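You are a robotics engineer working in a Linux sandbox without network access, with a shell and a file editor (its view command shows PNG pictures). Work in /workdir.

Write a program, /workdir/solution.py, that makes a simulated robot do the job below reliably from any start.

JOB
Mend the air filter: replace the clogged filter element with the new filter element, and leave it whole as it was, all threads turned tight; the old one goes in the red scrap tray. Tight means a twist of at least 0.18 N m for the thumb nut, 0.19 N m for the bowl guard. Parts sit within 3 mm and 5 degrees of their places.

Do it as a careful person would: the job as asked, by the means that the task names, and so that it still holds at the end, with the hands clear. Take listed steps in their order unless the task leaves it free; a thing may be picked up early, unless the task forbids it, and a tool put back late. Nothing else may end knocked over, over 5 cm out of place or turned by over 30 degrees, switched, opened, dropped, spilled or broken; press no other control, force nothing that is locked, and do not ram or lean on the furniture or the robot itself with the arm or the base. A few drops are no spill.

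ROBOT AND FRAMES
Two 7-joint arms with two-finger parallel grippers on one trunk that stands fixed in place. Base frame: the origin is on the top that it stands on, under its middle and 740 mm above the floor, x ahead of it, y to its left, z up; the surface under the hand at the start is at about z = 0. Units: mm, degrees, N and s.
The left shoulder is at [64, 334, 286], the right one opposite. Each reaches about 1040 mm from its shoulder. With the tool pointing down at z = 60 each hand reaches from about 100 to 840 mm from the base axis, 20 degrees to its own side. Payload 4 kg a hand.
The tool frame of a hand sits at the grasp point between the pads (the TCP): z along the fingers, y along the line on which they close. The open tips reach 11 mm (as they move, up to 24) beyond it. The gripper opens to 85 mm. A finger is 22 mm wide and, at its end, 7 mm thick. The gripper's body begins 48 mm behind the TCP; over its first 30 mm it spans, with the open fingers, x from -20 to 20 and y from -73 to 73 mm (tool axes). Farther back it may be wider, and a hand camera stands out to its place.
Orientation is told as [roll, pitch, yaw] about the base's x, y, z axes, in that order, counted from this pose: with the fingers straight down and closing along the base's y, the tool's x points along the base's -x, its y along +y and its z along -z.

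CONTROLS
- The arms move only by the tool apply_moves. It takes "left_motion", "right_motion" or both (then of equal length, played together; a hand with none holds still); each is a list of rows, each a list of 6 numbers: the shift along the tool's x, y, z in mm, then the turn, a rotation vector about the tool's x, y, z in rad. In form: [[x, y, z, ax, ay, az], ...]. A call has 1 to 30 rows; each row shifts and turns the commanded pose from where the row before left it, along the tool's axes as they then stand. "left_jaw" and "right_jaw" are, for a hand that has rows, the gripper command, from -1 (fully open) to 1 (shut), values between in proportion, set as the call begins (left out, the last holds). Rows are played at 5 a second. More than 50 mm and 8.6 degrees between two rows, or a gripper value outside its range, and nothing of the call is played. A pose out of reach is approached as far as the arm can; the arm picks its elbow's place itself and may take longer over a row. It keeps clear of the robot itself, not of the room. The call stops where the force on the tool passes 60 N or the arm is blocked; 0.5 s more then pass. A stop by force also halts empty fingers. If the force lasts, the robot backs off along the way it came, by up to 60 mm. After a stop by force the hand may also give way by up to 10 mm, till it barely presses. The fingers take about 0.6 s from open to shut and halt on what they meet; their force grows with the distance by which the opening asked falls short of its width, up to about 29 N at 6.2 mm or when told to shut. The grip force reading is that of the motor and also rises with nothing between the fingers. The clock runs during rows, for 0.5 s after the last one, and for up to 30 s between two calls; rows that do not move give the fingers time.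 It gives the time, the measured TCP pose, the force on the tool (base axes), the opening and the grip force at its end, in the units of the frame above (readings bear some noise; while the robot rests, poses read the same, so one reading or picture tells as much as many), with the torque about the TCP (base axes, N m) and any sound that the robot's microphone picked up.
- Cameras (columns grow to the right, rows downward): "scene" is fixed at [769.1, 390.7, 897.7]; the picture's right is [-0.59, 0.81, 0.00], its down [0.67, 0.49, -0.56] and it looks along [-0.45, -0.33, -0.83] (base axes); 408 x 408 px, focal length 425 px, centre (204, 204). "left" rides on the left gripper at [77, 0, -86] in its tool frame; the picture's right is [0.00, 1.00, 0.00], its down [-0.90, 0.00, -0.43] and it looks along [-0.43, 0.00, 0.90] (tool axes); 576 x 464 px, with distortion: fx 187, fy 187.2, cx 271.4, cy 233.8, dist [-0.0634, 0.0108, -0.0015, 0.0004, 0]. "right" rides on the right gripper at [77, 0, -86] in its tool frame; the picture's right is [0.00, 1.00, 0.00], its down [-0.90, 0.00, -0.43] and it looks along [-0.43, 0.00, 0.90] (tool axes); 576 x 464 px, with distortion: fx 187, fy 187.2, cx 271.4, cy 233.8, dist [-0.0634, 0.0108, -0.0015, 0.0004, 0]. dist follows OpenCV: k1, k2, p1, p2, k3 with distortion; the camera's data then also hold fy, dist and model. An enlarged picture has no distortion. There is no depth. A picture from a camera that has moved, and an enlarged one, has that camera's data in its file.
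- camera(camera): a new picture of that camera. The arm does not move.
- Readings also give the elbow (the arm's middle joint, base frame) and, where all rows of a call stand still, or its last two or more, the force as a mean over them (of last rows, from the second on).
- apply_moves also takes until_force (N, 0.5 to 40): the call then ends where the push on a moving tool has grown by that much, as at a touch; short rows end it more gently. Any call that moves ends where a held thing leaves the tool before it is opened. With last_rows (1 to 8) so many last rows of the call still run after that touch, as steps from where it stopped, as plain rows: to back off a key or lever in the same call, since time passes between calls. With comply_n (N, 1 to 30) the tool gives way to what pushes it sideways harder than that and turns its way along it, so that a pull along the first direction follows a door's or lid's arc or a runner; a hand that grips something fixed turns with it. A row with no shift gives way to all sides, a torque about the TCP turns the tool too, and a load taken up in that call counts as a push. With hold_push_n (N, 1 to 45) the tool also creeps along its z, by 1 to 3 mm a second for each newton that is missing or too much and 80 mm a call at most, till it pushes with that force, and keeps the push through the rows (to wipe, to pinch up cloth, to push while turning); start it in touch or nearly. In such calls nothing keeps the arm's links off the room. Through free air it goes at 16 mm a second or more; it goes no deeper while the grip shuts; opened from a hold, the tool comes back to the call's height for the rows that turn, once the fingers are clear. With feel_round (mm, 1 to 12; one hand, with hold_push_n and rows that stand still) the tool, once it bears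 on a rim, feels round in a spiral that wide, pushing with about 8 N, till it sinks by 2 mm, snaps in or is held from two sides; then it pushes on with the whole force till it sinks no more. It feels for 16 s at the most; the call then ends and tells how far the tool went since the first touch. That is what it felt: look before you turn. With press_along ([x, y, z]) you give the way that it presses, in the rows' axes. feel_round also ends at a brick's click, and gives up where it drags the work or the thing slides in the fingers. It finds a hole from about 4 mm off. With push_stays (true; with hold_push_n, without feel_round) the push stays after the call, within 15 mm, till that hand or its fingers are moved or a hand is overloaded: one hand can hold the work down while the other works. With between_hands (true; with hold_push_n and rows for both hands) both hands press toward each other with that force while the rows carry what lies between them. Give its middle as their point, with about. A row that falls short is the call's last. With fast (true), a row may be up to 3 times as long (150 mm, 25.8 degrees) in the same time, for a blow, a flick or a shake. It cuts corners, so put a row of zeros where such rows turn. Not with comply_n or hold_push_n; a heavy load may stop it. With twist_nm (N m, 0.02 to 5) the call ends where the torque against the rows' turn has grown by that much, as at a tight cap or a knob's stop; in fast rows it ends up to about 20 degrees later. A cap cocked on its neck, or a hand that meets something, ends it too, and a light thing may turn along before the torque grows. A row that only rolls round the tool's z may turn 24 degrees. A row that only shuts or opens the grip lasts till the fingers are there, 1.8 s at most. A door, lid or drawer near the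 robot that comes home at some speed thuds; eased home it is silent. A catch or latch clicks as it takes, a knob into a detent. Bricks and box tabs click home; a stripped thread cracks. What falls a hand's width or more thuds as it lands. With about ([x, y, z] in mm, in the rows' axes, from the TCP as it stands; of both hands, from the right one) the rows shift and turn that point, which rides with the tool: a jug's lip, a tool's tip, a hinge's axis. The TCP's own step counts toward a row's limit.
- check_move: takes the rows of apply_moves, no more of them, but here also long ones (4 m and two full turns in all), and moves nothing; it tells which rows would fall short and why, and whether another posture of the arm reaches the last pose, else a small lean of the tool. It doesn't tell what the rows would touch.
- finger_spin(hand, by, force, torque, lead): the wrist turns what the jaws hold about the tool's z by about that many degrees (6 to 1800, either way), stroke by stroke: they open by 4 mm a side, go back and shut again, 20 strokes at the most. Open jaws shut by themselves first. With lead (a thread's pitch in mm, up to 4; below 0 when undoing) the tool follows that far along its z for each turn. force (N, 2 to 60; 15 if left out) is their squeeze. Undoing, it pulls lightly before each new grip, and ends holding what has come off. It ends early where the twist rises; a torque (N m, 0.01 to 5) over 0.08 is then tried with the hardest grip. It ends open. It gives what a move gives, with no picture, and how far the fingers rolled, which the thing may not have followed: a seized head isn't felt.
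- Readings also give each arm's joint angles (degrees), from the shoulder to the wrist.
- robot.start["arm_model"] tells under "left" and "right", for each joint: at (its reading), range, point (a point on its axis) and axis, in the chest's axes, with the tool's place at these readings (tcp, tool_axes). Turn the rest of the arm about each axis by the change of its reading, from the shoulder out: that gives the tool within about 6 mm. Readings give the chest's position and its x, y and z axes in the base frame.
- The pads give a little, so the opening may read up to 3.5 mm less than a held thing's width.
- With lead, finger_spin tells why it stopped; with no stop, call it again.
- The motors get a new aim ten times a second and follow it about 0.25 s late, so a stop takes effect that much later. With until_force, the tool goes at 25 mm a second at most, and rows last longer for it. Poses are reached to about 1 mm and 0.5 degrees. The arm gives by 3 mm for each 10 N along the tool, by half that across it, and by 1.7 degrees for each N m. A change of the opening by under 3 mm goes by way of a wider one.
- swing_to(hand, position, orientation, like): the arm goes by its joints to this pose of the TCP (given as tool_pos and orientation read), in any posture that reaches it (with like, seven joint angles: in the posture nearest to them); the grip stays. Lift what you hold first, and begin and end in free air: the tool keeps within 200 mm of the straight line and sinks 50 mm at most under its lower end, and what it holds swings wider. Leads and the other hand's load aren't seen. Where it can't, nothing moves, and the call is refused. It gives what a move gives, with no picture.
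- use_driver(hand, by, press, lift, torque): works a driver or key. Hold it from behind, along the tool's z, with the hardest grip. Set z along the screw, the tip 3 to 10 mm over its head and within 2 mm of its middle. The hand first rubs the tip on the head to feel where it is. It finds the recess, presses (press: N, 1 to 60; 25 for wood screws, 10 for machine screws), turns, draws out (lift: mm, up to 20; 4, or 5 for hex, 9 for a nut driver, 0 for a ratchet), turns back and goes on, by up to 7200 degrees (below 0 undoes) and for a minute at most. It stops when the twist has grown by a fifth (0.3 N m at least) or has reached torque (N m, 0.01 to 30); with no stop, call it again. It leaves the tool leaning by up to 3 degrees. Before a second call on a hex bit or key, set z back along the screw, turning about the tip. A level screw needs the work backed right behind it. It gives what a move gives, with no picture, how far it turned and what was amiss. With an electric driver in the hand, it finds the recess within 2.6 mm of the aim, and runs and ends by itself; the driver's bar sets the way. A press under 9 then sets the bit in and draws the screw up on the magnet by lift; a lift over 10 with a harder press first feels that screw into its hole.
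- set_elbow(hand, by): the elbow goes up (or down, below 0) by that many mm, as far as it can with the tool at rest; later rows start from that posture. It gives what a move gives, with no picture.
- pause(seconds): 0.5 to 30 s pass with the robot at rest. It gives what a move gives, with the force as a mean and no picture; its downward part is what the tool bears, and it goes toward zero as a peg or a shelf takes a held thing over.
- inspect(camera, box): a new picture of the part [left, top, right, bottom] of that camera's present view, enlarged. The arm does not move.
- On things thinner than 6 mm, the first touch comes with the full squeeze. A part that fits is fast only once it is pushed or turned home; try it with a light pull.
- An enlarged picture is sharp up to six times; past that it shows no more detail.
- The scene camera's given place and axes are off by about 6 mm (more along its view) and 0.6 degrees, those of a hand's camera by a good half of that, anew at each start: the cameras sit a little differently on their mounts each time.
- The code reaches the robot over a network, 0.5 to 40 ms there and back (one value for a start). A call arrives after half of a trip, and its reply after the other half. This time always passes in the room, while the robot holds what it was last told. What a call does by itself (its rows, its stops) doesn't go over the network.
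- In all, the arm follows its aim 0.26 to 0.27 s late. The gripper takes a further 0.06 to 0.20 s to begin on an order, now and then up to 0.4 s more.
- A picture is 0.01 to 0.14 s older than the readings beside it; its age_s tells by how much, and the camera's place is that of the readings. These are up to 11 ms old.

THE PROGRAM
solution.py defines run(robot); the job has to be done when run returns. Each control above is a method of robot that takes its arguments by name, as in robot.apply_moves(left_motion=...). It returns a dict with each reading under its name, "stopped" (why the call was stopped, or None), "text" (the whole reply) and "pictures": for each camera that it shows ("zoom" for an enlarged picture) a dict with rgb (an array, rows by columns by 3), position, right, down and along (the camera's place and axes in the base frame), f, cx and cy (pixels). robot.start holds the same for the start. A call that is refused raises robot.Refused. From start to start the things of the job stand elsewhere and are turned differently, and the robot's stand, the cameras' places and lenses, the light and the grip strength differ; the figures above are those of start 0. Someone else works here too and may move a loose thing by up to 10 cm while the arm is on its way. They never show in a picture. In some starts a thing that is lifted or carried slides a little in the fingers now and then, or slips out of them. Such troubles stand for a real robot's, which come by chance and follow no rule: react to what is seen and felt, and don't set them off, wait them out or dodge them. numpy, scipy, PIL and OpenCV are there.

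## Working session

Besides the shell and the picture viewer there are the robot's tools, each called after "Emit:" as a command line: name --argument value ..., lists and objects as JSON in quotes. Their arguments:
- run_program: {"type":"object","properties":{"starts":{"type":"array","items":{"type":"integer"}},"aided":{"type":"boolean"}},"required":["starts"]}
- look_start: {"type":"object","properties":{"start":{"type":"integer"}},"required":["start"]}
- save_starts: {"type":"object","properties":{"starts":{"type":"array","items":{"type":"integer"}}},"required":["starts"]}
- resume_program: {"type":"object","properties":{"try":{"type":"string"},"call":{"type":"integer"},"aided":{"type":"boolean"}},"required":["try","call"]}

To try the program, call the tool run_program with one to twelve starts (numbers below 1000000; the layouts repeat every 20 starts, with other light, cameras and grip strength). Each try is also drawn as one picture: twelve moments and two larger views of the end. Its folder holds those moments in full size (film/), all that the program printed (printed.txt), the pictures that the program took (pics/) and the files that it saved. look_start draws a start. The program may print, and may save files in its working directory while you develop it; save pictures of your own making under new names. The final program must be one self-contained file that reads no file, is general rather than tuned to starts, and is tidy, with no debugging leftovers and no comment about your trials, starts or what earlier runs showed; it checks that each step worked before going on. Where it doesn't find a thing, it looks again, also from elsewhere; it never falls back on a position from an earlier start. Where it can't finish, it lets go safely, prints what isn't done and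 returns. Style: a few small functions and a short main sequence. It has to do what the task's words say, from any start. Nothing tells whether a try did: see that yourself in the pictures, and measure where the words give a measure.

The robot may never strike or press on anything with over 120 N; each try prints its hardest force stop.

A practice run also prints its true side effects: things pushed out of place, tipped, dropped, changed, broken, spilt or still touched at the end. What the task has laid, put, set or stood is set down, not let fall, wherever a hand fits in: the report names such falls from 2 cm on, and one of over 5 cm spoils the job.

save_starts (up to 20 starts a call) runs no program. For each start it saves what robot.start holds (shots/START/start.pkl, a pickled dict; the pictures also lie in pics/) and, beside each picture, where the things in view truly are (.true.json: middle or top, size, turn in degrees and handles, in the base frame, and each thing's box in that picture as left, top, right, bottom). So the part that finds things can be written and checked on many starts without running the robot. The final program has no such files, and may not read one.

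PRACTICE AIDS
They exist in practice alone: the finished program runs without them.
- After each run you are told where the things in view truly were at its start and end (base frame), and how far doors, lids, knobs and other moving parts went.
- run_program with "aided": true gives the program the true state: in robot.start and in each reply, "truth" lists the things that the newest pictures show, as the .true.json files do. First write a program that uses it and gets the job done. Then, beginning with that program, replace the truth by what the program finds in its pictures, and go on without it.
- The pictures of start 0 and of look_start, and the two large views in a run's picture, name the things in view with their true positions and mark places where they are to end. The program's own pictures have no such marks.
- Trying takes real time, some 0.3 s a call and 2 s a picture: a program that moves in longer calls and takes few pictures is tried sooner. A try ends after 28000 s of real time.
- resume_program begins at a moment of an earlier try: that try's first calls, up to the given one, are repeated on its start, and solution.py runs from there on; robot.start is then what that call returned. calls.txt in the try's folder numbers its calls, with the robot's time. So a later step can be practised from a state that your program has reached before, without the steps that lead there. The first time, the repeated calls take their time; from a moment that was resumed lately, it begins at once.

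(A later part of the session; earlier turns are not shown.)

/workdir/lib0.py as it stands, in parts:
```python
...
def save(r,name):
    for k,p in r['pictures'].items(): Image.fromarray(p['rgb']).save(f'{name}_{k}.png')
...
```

Emit:
run_program --starts '[195,196,197,198,199,200,201,202,203,206,207,213]'

```text
start 195: the program ran to its end; ended at 712 s after 355 calls; force stops 0; side effects: none; picture: runs/064_start195/film.png
truly, at the start (base frame, mm): swirl ring middle [410.0, 85.0, 71.0], turned 180.0 degrees; new filter element middle [368.0, 230.0, 20.0], turned 76.0 degrees; clear filter bowl middle [410.0, 85.0, 112.0], turned 180.0 degrees; bowl guard middle [410.0, 85.0, 103.0], turned 180.0 degrees; clogged filter element middle [410.0, 85.0, 96.0], turned 180.0 degrees; scrap top [175.0, 85.0, 4.0], turned 180.0 degrees; air filter leaflet middle [339.0, -220.0, 133.0], turned 178.0 degrees
truly, at the end (base frame, mm): swirl ring middle [410.0, 85.0, 71.0], turned 180.0 degrees; new filter element middle [410.0, 85.0, 96.0], turned 152.0 degrees; baffle disc middle [410.0, 85.0, 122.0], turned 157.0 degrees; clear filter bowl middle [410.0, 85.0, 112.0], turned 168.0 degrees; thumb nut middle [410.0, 85.0, 135.0], turned -129.0 degrees; bowl guard middle [410.0, 85.0, 103.0], turned -150.0 degrees; clogged filter element middle [175.0, 85.0, 24.0], turned 92.0 degrees; scrap top [175.0, 85.0, 4.0], turned 180.0 degrees; air filter leaflet middle [339.0, -220.0, 133.0], turned 178.0 degrees; red scrap tray middle [175.0, 85.0, 18.0], turned 180.0 degrees
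The filter is mended.

start 196: the program ran to its end; ended at 743 s after 365 calls; force stops 0; side effects: none; picture: runs/064_start196/film.png
truly, at the start (base frame, mm): new filter element middle [348.0, -224.0, 20.0], turned -32.0 degrees; clear filter bowl middle [390.0, -85.0, 112.0], turned 0.0 degrees; bowl guard middle [390.0, -85.0, 103.0], turned 0.0 degrees; clogged filter element middle [390.0, -85.0, 96.0], turned 0.0 degrees; scrap top [625.0, -85.0, 4.0], turned 0.0 degrees; air filter leaflet middle [337.0, 106.0, 133.0], turned 3.0 degrees
truly, at the end (base frame, mm): new filter element middle [390.0, -86.0, 96.0], turned 33.0 degrees; clear filter bowl middle [390.0, -85.0, 112.0], turned -135.0 degrees; bowl guard middle [390.0, -85.0, 103.0], turned -110.0 degrees; clogged filter element middle [625.0, -85.0, 24.0], turned 40.0 degrees; scrap top [625.0, -85.0, 4.0], turned 0.0 degrees; air filter leaflet middle [337.0, 106.0, 133.0], turned 3.0 degrees; red scrap tray middle [625.0, -85.0, 18.0], turned 0.0 degrees
The filter is mended.

start 197: the program ran to its end; ended at 752 s after 370 calls; force stops 0; side effects: none; picture: runs/064_start197/film.png
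truly, at the start (base frame, mm): new filter element middle [312.0, 10.0, 20.0], turned 176.0 degrees; clear filter bowl middle [390.0, -85.0, 112.0], turned 0.0 degrees; bowl guard middle [390.0, -85.0, 103.0], turned 0.0 degrees; clogged filter element middle [390.0, -85.0, 96.0], turned 0.0 degrees; scrap top [625.0, -85.0, 4.0], turned 0.0 degrees; air filter leaflet middle [527.0, 242.0, 133.0], turned 7.0 degrees
truly, at the end (base frame, mm): new filter element middle [390.0, -84.0, 96.0], turned 175.0 degrees; clear filter bowl middle [390.0, -85.0, 112.0], turned 78.0 degrees; thumb nut middle [390.0, -85.0, 135.0], turned 84.0 degrees; bowl guard middle [390.0, -85.0, 103.0], turned -149.0 degrees; clogged filter element middle [626.0, -84.0, 24.0], turned 19.0 degrees; scrap top [625.0, -85.0, 4.0], turned 0.0 degrees; red scrap tray middle [625.0, -85.0, 18.0], turned 0.0 degrees; air filter leaflet middle [527.0, 242.0, 133.0], turned 7.0 degrees
The filter is mended.

start 198: the program ran to its end; ended at 746 s after 363 calls; force stops 0; side effects: none; picture: runs/064_start198/film.png
truly, at the start (base frame, mm): swirl ring middle [390.0, -85.0, 71.0], turned 0.0 degrees; new filter element middle [173.0, -121.0, 20.0], turned 160.0 degrees; clear filter bowl middle [390.0, -85.0, 112.0], turned 0.0 degrees; bowl guard middle [390.0, -85.0, 103.0], turned 0.0 degrees; clogged filter element middle [390.0, -85.0, 96.0], turned 0.0 degrees; scrap top [625.0, -85.0, 4.0], turned 0.0 degrees; air filter leaflet middle [444.0, 156.0, 133.0], turned -8.0 degrees; red scrap tray middle [625.0, -85.0, 18.0], turned 0.0 degrees
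truly, at the end (base frame, mm): swirl ring middle [391.0, -85.0, 71.0], turned 0.0 degrees; new filter element middle [390.0, -85.0, 96.0], turned 7.0 degrees; clear filter bowl middle [390.0, -85.0, 112.0], turned 99.0 degrees; bowl guard middle [390.0, -85.0, 103.0], turned -131.0 degrees; clogged filter element middle [626.0, -84.0, 24.0], turned 42.0 degrees; scrap top [625.0, -85.0, 4.0], turned 0.0 degrees; air filter leaflet middle [444.0, 156.0, 133.0], turned -8.0 degrees; red scrap tray middle [625.0, -85.0, 18.0], turned 0.0 degrees
The filter is mended.

start 199: the program ran to its end; ended at 790 s after 389 calls; force stops 0; side effects: none; picture: runs/064_start199/film.png
truly, at the start (base frame, mm): swirl ring middle [390.0, -85.0, 71.0], turned 0.0 degrees; new filter element middle [178.0, -152.0, 20.0], turned 22.0 degrees; clear filter bowl middle [390.0, -85.0, 112.0], turned 0.0 degrees; bowl guard middle [390.0, -85.0, 103.0], turned 0.0 degrees; clogged filter element middle [390.0, -85.0, 96.0], turned 0.0 degrees; scrap top [625.0, -85.0, 4.0], turned 0.0 degrees; air filter leaflet middle [403.0, 174.0, 133.0], turned 10.0 degrees; red scrap tray middle [625.0, -85.0, 18.0], turned 0.0 degrees
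truly, at the end (base frame, mm): swirl ring middle [390.0, -85.0, 71.0], turned 0.0 degrees; new filter element middle [390.0, -86.0, 96.0], turned -125.0 degrees; clear filter bowl middle [390.0, -86.0, 112.0], turned 52.0 degrees; thumb nut middle [390.0, -85.0, 135.0], turned -95.0 degrees; bowl guard middle [390.0, -85.0, 103.0], turned -106.0 degrees; clogged filter element middle [626.0, -85.0, 24.0], turned 19.0 degrees; scrap top [625.0, -85.0, 4.0], turned 0.0 degrees; air filter leaflet middle [403.0, 174.0, 133.0], turned 10.0 degrees; red scrap tray middle [625.0, -85.0, 18.0], turned 0.0 degrees
The filter is mended.

start 200: the program ran to its end; ended at 802 s after 391 calls; force stops 0; side effects: none; picture: runs/064_start200/film.png
truly, at the start (base frame, mm): swirl ring middle [360.0, 85.0, 71.0], turned 180.0 degrees; new filter element middle [592.0, 129.0, 20.0], turned -157.0 degrees; clear filter bowl middle [360.0, 85.0, 112.0], turned 180.0 degrees; bowl guard middle [360.0, 85.0, 103.0], turned 180.0 degrees; clogged filter element middle [360.0, 85.0, 96.0], turned 180.0 degrees; scrap top [125.0, 85.0, 4.0], turned 180.0 degrees; air filter leaflet middle [451.0, -183.0, 133.0], turned 173.0 degrees; red scrap tray middle [125.0, 85.0, 18.0], turned 180.0 degrees
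truly, at the end (base frame, mm): swirl ring middle [360.0, 85.0, 71.0], turned 180.0 degrees; new filter element middle [359.0, 85.0, 96.0], turned -172.0 degrees; baffle disc middle [361.0, 84.0, 122.0], turned 15.0 degrees; clear filter bowl middle [360.0, 85.0, 112.0], turned 33.0 degrees; thumb nut middle [360.0, 85.0, 135.0], turned 109.0 degrees; bowl guard middle [360.0, 85.0, 103.0], turned -123.0 degrees; clogged filter element middle [125.0, 84.0, 24.0], turned 36.0 degrees; scrap top [125.0, 85.0, 4.0], turned 180.0 degrees; air filter leaflet middle [451.0, -183.0, 133.0], turned 173.0 degrees; red scrap tray middle [125.0, 85.0, 18.0], turned 180.0 degrees
Trouble: the new element slipped out of the fingers.
Trouble: the baffle disc is no longer where it was.
Trouble: the baffle disc slipped out of the fingers.
The filter is mended.

start 201: the program ran to its end; ended at 822 s after 407 calls; force stops 0; side effects: none; picture: runs/064_start201/film.png
truly, at the start (base frame, mm): swirl ring middle [410.0, 85.0, 71.0], turned -180.0 degrees; new filter element middle [514.0, 148.0, 20.0], turned -135.0 degrees; clear filter bowl middle [410.0, 85.0, 112.0], turned 180.0 degrees; bowl guard middle [410.0, 85.0, 103.0], turned 180.0 degrees; clogged filter element middle [410.0, 85.0, 96.0], turned -180.0 degrees; scrap top [175.0, 85.0, 4.0], turned -180.0 degrees; air filter leaflet middle [459.0, -183.0, 133.0], turned 172.0 degrees
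truly, at the end (base frame, mm): swirl ring middle [411.0, 85.0, 71.0], turned 180.0 degrees; new filter element middle [410.0, 84.0, 96.0], turned -134.0 degrees; baffle disc middle [409.0, 85.0, 122.0], turned 180.0 degrees; clear filter bowl middle [410.0, 86.0, 112.0], turned -12.0 degrees; thumb nut middle [410.0, 85.0, 135.0], turned -130.0 degrees; bowl guard middle [410.0, 85.0, 103.0], turned -69.0 degrees; clogged filter element middle [177.0, 85.0, 24.0], turned 49.0 degrees; scrap top [175.0, 85.0, 4.0], turned 180.0 degrees; air filter leaflet middle [459.0, -183.0, 133.0], turned 172.0 degrees; red scrap tray middle [175.0, 85.0, 18.0], turned 180.0 degrees
Trouble: the new element is no longer where it was.
Trouble: the bowl guard slid in the fingers.
The filter is mended.

start 202: the program ran to its end; ended at 854 s after 405 calls; force stops 0; side effects: none; picture: runs/064_start202/film.png
truly, at the start (base frame, mm): swirl ring middle [460.0, 85.0, 71.0], turned 180.0 degrees; new filter element middle [753.0, 27.0, 20.0], turned -36.0 degrees; clear filter bowl middle [460.0, 85.0, 112.0], turned 180.0 degrees; bowl guard middle [460.0, 85.0, 103.0], turned 180.0 degrees; scrap top [225.0, 85.0, 4.0], turned 180.0 degrees; air filter leaflet middle [471.0, -215.0, 133.0], turned 164.0 degrees; red scrap tray middle [225.0, 85.0, 18.0], turned 180.0 degrees
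truly, at the end (base frame, mm): swirl ring middle [460.0, 85.0, 71.0], turned 180.0 degrees; new filter element middle [460.0, 84.0, 96.0], turned -92.0 degrees; baffle disc middle [461.0, 85.0, 122.0], turned 164.0 degrees; clear filter bowl middle [460.0, 85.0, 112.0], turned 147.0 degrees; thumb nut middle [460.0, 85.0, 135.0], turned -145.0 degrees; bowl guard middle [460.0, 85.0, 103.0], turned -74.0 degrees; clogged filter element middle [225.0, 83.0, 24.0], turned 83.0 degrees; scrap top [225.0, 85.0, 4.0], turned 180.0 degrees; air filter leaflet middle [471.0, -215.0, 133.0], turned 164.0 degrees; red scrap tray middle [225.0, 85.0, 18.0], turned 180.0 degrees
Trouble: the baffle disc is no longer where it was.
Trouble: the baffle disc slipped out of the fingers.
The filter is mended.

start 203: the program ran to its end; ended at 882 s after 395 calls; force stops 0; side effects: none; picture: runs/064_start203/film.png
truly, at the start (base frame, mm): swirl ring middle [390.0, -85.0, 71.0], turned 0.0 degrees; new filter element middle [238.0, -51.0, 20.0], turned 165.0 degrees; clear filter bowl middle [390.0, -85.0, 112.0], turned 0.0 degrees; bowl guard middle [390.0, -85.0, 103.0], turned 0.0 degrees; scrap top [625.0, -85.0, 4.0], turned 0.0 degrees; air filter leaflet middle [405.0, 122.0, 133.0], turned 0.0 degrees; red scrap tray middle [625.0, -85.0, 18.0], turned 0.0 degrees
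truly, at the end (base frame, mm): swirl ring middle [390.0, -85.0, 71.0], turned 0.0 degrees; new filter element middle [390.0, -85.0, 96.0], turned 165.0 degrees; clear filter bowl middle [391.0, -85.0, 112.0], turned 108.0 degrees; thumb nut middle [390.0, -85.0, 135.0], turned -156.0 degrees; bowl guard middle [390.0, -85.0, 103.0], turned -180.0 degrees; clogged filter element middle [626.0, -84.0, 24.0], turned 41.0 degrees; scrap top [625.0, -85.0, 4.0], turned 0.0 degrees; air filter leaflet middle [405.0, 122.0, 133.0], turned 0.0 degrees; red scrap tray middle [625.0, -85.0, 18.0], turned 0.0 degrees
Trouble: the thumb nut is no longer where it was.
Trouble: the bowl guard does not go down to its place.
The filter is mended.

start 206: the program ran to its end; ended at 945 s after 489 calls; force stops 0; side effects: none; picture: runs/064_start206/film.png
truly, at the start (base frame, mm): swirl ring middle [410.0, 85.0, 71.0], turned 180.0 degrees; new filter element middle [630.0, 171.0, 20.0], turned -171.0 degrees; clear filter bowl middle [410.0, 85.0, 112.0], turned 180.0 degrees; bowl guard middle [410.0, 85.0, 103.0], turned 180.0 degrees; scrap top [175.0, 85.0, 4.0], turned 180.0 degrees; air filter leaflet middle [436.0, -215.0, 133.0], turned 164.0 degrees; red scrap tray middle [175.0, 85.0, 18.0], turned 180.0 degrees
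truly, at the end (base frame, mm): swirl ring middle [410.0, 85.0, 71.0], turned 180.0 degrees; new filter element middle [410.0, 85.0, 96.0], turned -170.0 degrees; baffle disc middle [410.0, 84.0, 122.0], turned 176.0 degrees; clear filter bowl middle [410.0, 84.0, 112.0], turned 150.0 degrees; thumb nut middle [410.0, 85.0, 135.0], turned -123.0 degrees; bowl guard middle [410.0, 85.0, 103.0], turned -101.0 degrees; clogged filter element middle [175.0, 83.0, 24.0], turned 119.0 degrees; scrap top [175.0, 85.0, 4.0], turned 180.0 degrees; air filter leaflet middle [436.0, -215.0, 133.0], turned 164.0 degrees; red scrap tray middle [175.0, 85.0, 18.0], turned 180.0 degrees
Trouble: the thumb nut slipped out of the fingers.
Trouble: the thumb nut slid over its thread and was turned over.
Trouble: the thumb nut slipped out of the fingers.
The filter is mended.

start 207: the program ran to its end; ended at 718 s after 354 calls; force stops 0; side effects: none; picture: runs/064_start207/film.png
truly, at the start (base frame, mm): swirl ring middle [410.0, 85.0, 71.0], turned 180.0 degrees; new filter element middle [502.0, -1.0, 20.0], turned -58.0 degrees; clear filter bowl middle [410.0, 85.0, 112.0], turned 180.0 degrees; bowl guard middle [410.0, 85.0, 103.0], turned 180.0 degrees; clogged filter element middle [410.0, 85.0, 96.0], turned 180.0 degrees; scrap top [175.0, 85.0, 4.0], turned 180.0 degrees; air filter leaflet middle [427.0, -215.0, 133.0], turned 171.0 degrees
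truly, at the end (base frame, mm): swirl ring middle [410.0, 85.0, 71.0], turned 180.0 degrees; new filter element middle [411.0, 85.0, 96.0], turned -58.0 degrees; baffle disc middle [410.0, 85.0, 122.0], turned 176.0 degrees; clear filter bowl middle [410.0, 84.0, 112.0], turned 153.0 degrees; thumb nut middle [410.0, 85.0, 135.0], turned -123.0 degrees; bowl guard middle [410.0, 85.0, 103.0], turned -112.0 degrees; clogged filter element middle [175.0, 85.0, 24.0], turned 71.0 degrees; scrap top [175.0, 85.0, 4.0], turned 180.0 degrees; air filter leaflet middle [427.0, -215.0, 133.0], turned 171.0 degrees; red scrap tray middle [175.0, 85.0, 18.0], turned 180.0 degrees
The filter is mended.

start 213: the program ran to its end; ended at 788 s after 387 calls; force stops 0; side effects: none; picture: runs/064_start213/film.png
truly, at the start (base frame, mm): swirl ring middle [460.0, 85.0, 71.0], turned -180.0 degrees; new filter element middle [742.0, 31.0, 20.0], turned -35.0 degrees; clear filter bowl middle [460.0, 85.0, 112.0], turned 180.0 degrees; bowl guard middle [460.0, 85.0, 103.0], turned 180.0 degrees; clogged filter element middle [460.0, 85.0, 96.0], turned -180.0 degrees; scrap top [225.0, 85.0, 4.0], turned -180.0 degrees; air filter leaflet middle [383.0, -103.0, 133.0], turned 178.0 degrees; red scrap tray middle [225.0, 85.0, 18.0], turned -180.0 degrees
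truly, at the end (base frame, mm): swirl ring middle [460.0, 85.0, 71.0], turned -179.0 degrees; new filter element middle [461.0, 85.0, 96.0], turned -102.0 degrees; baffle disc middle [459.0, 85.0, 122.0], turned -176.0 degrees; clear filter bowl middle [459.0, 85.0, 112.0], turned 148.0 degrees; thumb nut middle [460.0, 85.0, 135.0], turned -102.0 degrees; bowl guard middle [460.0, 85.0, 103.0], turned -73.0 degrees; clogged filter element middle [226.0, 85.0, 24.0], turned 77.0 degrees; scrap top [225.0, 85.0, 4.0], turned -180.0 degrees; air filter leaflet middle [383.0, -103.0, 133.0], turned 178.0 degrees; red scrap tray middle [225.0, 85.0, 18.0], turned -180.0 degrees
The filter is mended.
```

```bash
cd /workdir; for s in 200 202 207; do echo $s; ls runs/064_start$s/pics | grep png | tr '\n' ' '; echo; done; python - <<'E'
import glob, os
from PIL import Image, ImageDraw
for s in (200, 202, 207):
    fs = sorted(glob.glob(f'runs/064_start{s}/pics/*zoom*.png'))[5:]
    fs = fs[:24] if s != 207 else fs[:8]
    W = 230; cols = 6 if s != 207 else 4
    im = Image.new('RGB', (W*cols, W*((len(fs)+cols-1)//cols)))
    for i, f in enumerate(fs):
        p = Image.open(f).convert('RGB'); p.thumbnail((W, W))
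        ImageDraw.Draw(p).text((3, 3), os.path.basename(f), fill='red')
        im.paste(p, (W*(i % cols), W*(i//cols)))
    im.save(f'v/final_{s}.png')
E
```

```text
200
000_left.png 000_right.png 000_scene.png 001_left.png 002_right.png 011_zoom.png 015_zoom.png 020_zoom.png 025_zoom.png 027_zoom.png 065_left.png 081_left.png 155_left.png 172_left.png 190_left.png 197_left.png 202_zoom.png 205_zoom.png 208_zoom.png 212_zoom.png 216_zoom.png 219_zoom.png 223_zoom.png 235_zoom.png 239_zoom.png 242_zoom.png 244_zoom.png 247_zoom.png 252_zoom.png 258_zoom.png 260_zoom.png 263_zoom.png 266_zoom.png 269_zoom.png 277_zoom.png 280_zoom.png 287_zoom.png 291_zoom.png 372_zoom.png 375_zoom.png 379_zoom.png 384_zoom.png 391_zoom.png 394_zoom.png 399_zoom.png 402_zoom.png 
202
000_left.png 000_right.png 000_scene.png 001_left.png 002_right.png 007_zoom.png 011_zoom.png 016_zoom.png 021_zoom.png 023_zoom.png 061_left.png 079_left.png 147_left.png 162_left.png 180_left.png 188_left.png 192_zoom.png 195_zoom.png 204_left.png 213_zoom.png 217_zoom.png 220_zoom.png 224_zoom.png 231_zoom.png 234_zoom.png 237_zoom.png 239_zoom.png 243_zoom.png 252_zoom.png 254_zoom.png 257_zoom.png 266_left.png 276_zoom.png 279_zoom.png 286_zoom.png 291_zoom.png 299_zoom.png 302_zoom.png 307_zoom.png 311_zoom.png 390_zoom.png 394_zoom.png 398_zoom.png 401_zoom.png 407_zoom.png 410_zoom.png 414_zoom.png 417_zoom.png 
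207
000_left.png 000_right.png 000_scene.png 001_left.png 002_right.png 010_zoom.png 014_zoom.png 019_zoom.png 024_zoom.png 026_zoom.png 065_left.png 083_left.png 155_left.png 175_left.png 195_left.png 203_left.png 206_zoom.png 209_zoom.png 212_zoom.png 216_zoom.png 228_zoom.png 232_zoom.png 235_zoom.png 239_zoom.png 246_zoom.png 250_zoom.png 255_zoom.png 258_zoom.png 334_zoom.png 337_zoom.png 342_zoom.png 345_zoom.png 354_zoom.png 357_zoom.png 361_zoom.png 364_zoom.png 
```

View /workdir/v/final_200.png

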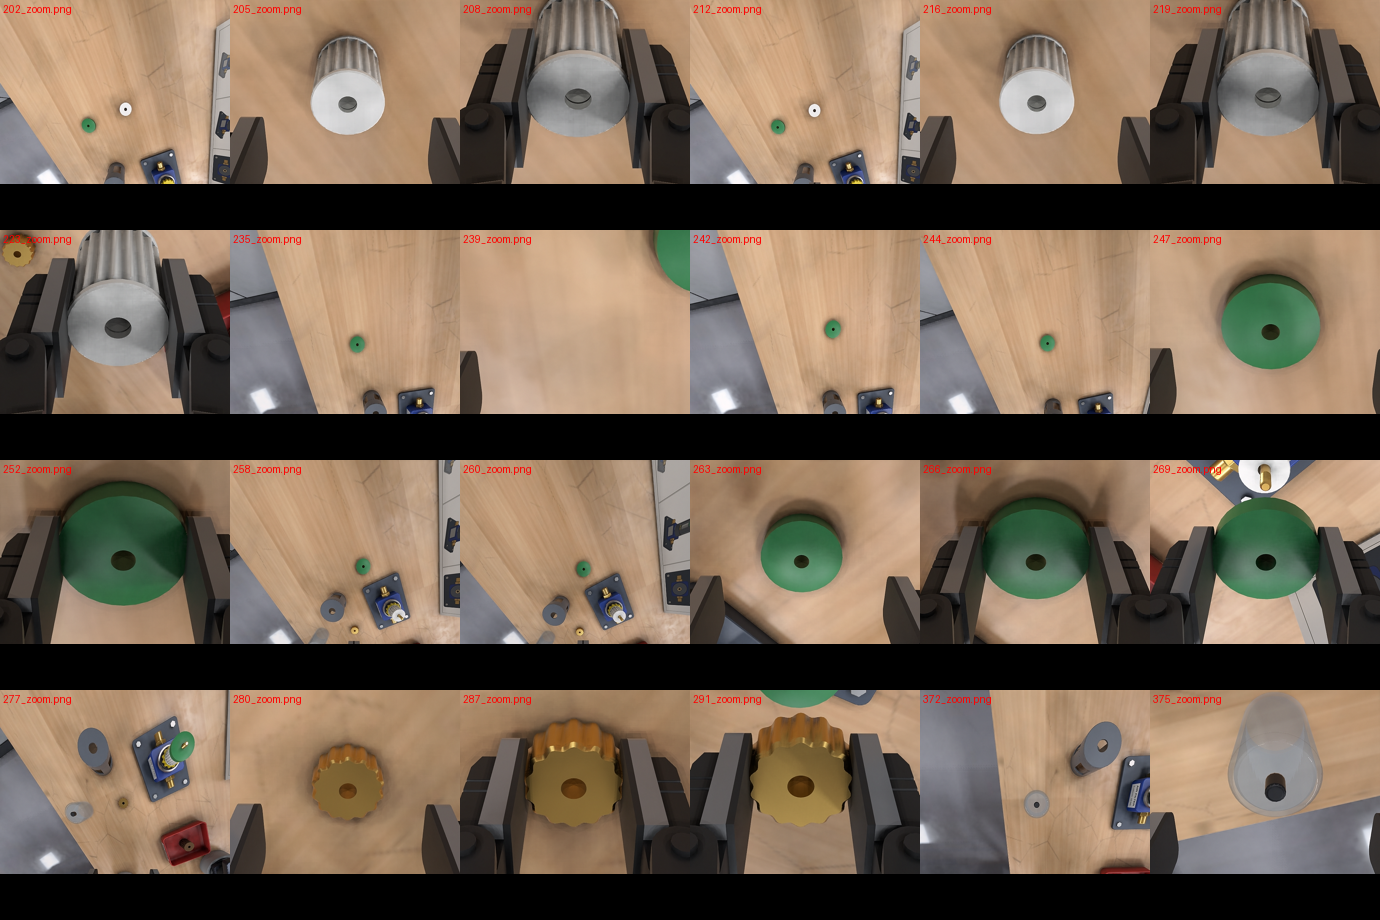

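View /workdir/v/final_202.png

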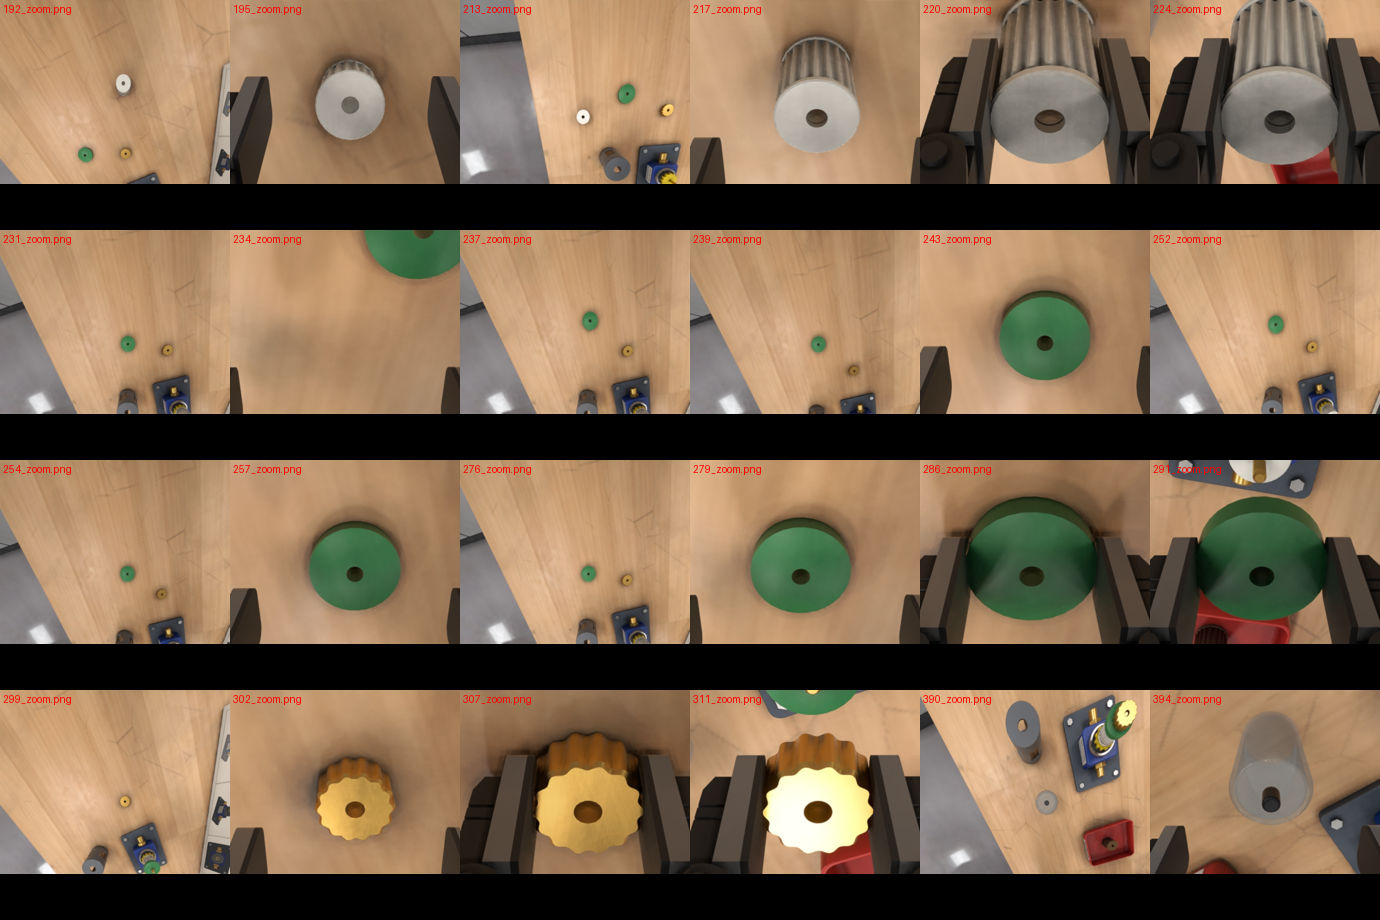

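```bash
cd /workdir; cmp solution.py main.py && cmp solution.py runs/064_start213/solution.py && echo "final = tested"; python -m py_compile solution.py && echo compiles; python -m pyflakes solution.py 2>&1 | head -3; grep -nE "open\(|pickle|truth|imwrite|\.save|np\.load|TODO|debug|trial" solution.py; grep -n "print(" solution.py; cat runs/06[24]_*/printed.txt | sort | uniq -c | sort -rn; grep -l slipped runs/06[24]_*/printed.txt
```

```text
final = tested
compiles
python3.13: No module named pyflakes
853:                print(f'Could not park the {part.name}: {trouble}.')
865:                print(f'Trouble: {trouble}.')
883:        print('The filter is mended.')
885:        print(f'Stopped, as {trouble}. Not done: ' + ', '.join(step[0] for step in steps) + '.')
     24 The filter is mended.
      3 Trouble: the baffle disc is no longer where it was.
      2 Trouble: the thumb nut slipped out of the fingers.
      2 Trouble: the thumb nut is no longer where it was.
      2 Trouble: the new element slipped out of the fingers.
      2 Trouble: the new element is no longer where it was.
      2 Trouble: the baffle disc slipped out of the fingers.
      1 Trouble: the thumb nut slid over its thread and was turned over.
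      1 Trouble: the new element does not go down to its place.
      1 Trouble: the bowl guard slid in the fingers.
      1 Trouble: the bowl guard does not go down to its place.
      1 Trouble: a pose is out of reach.
runs/062_start193/printed.txt
runs/064_start200/printed.txt
runs/064_start202/printed.txt
runs/064_start206/printed.txt
```

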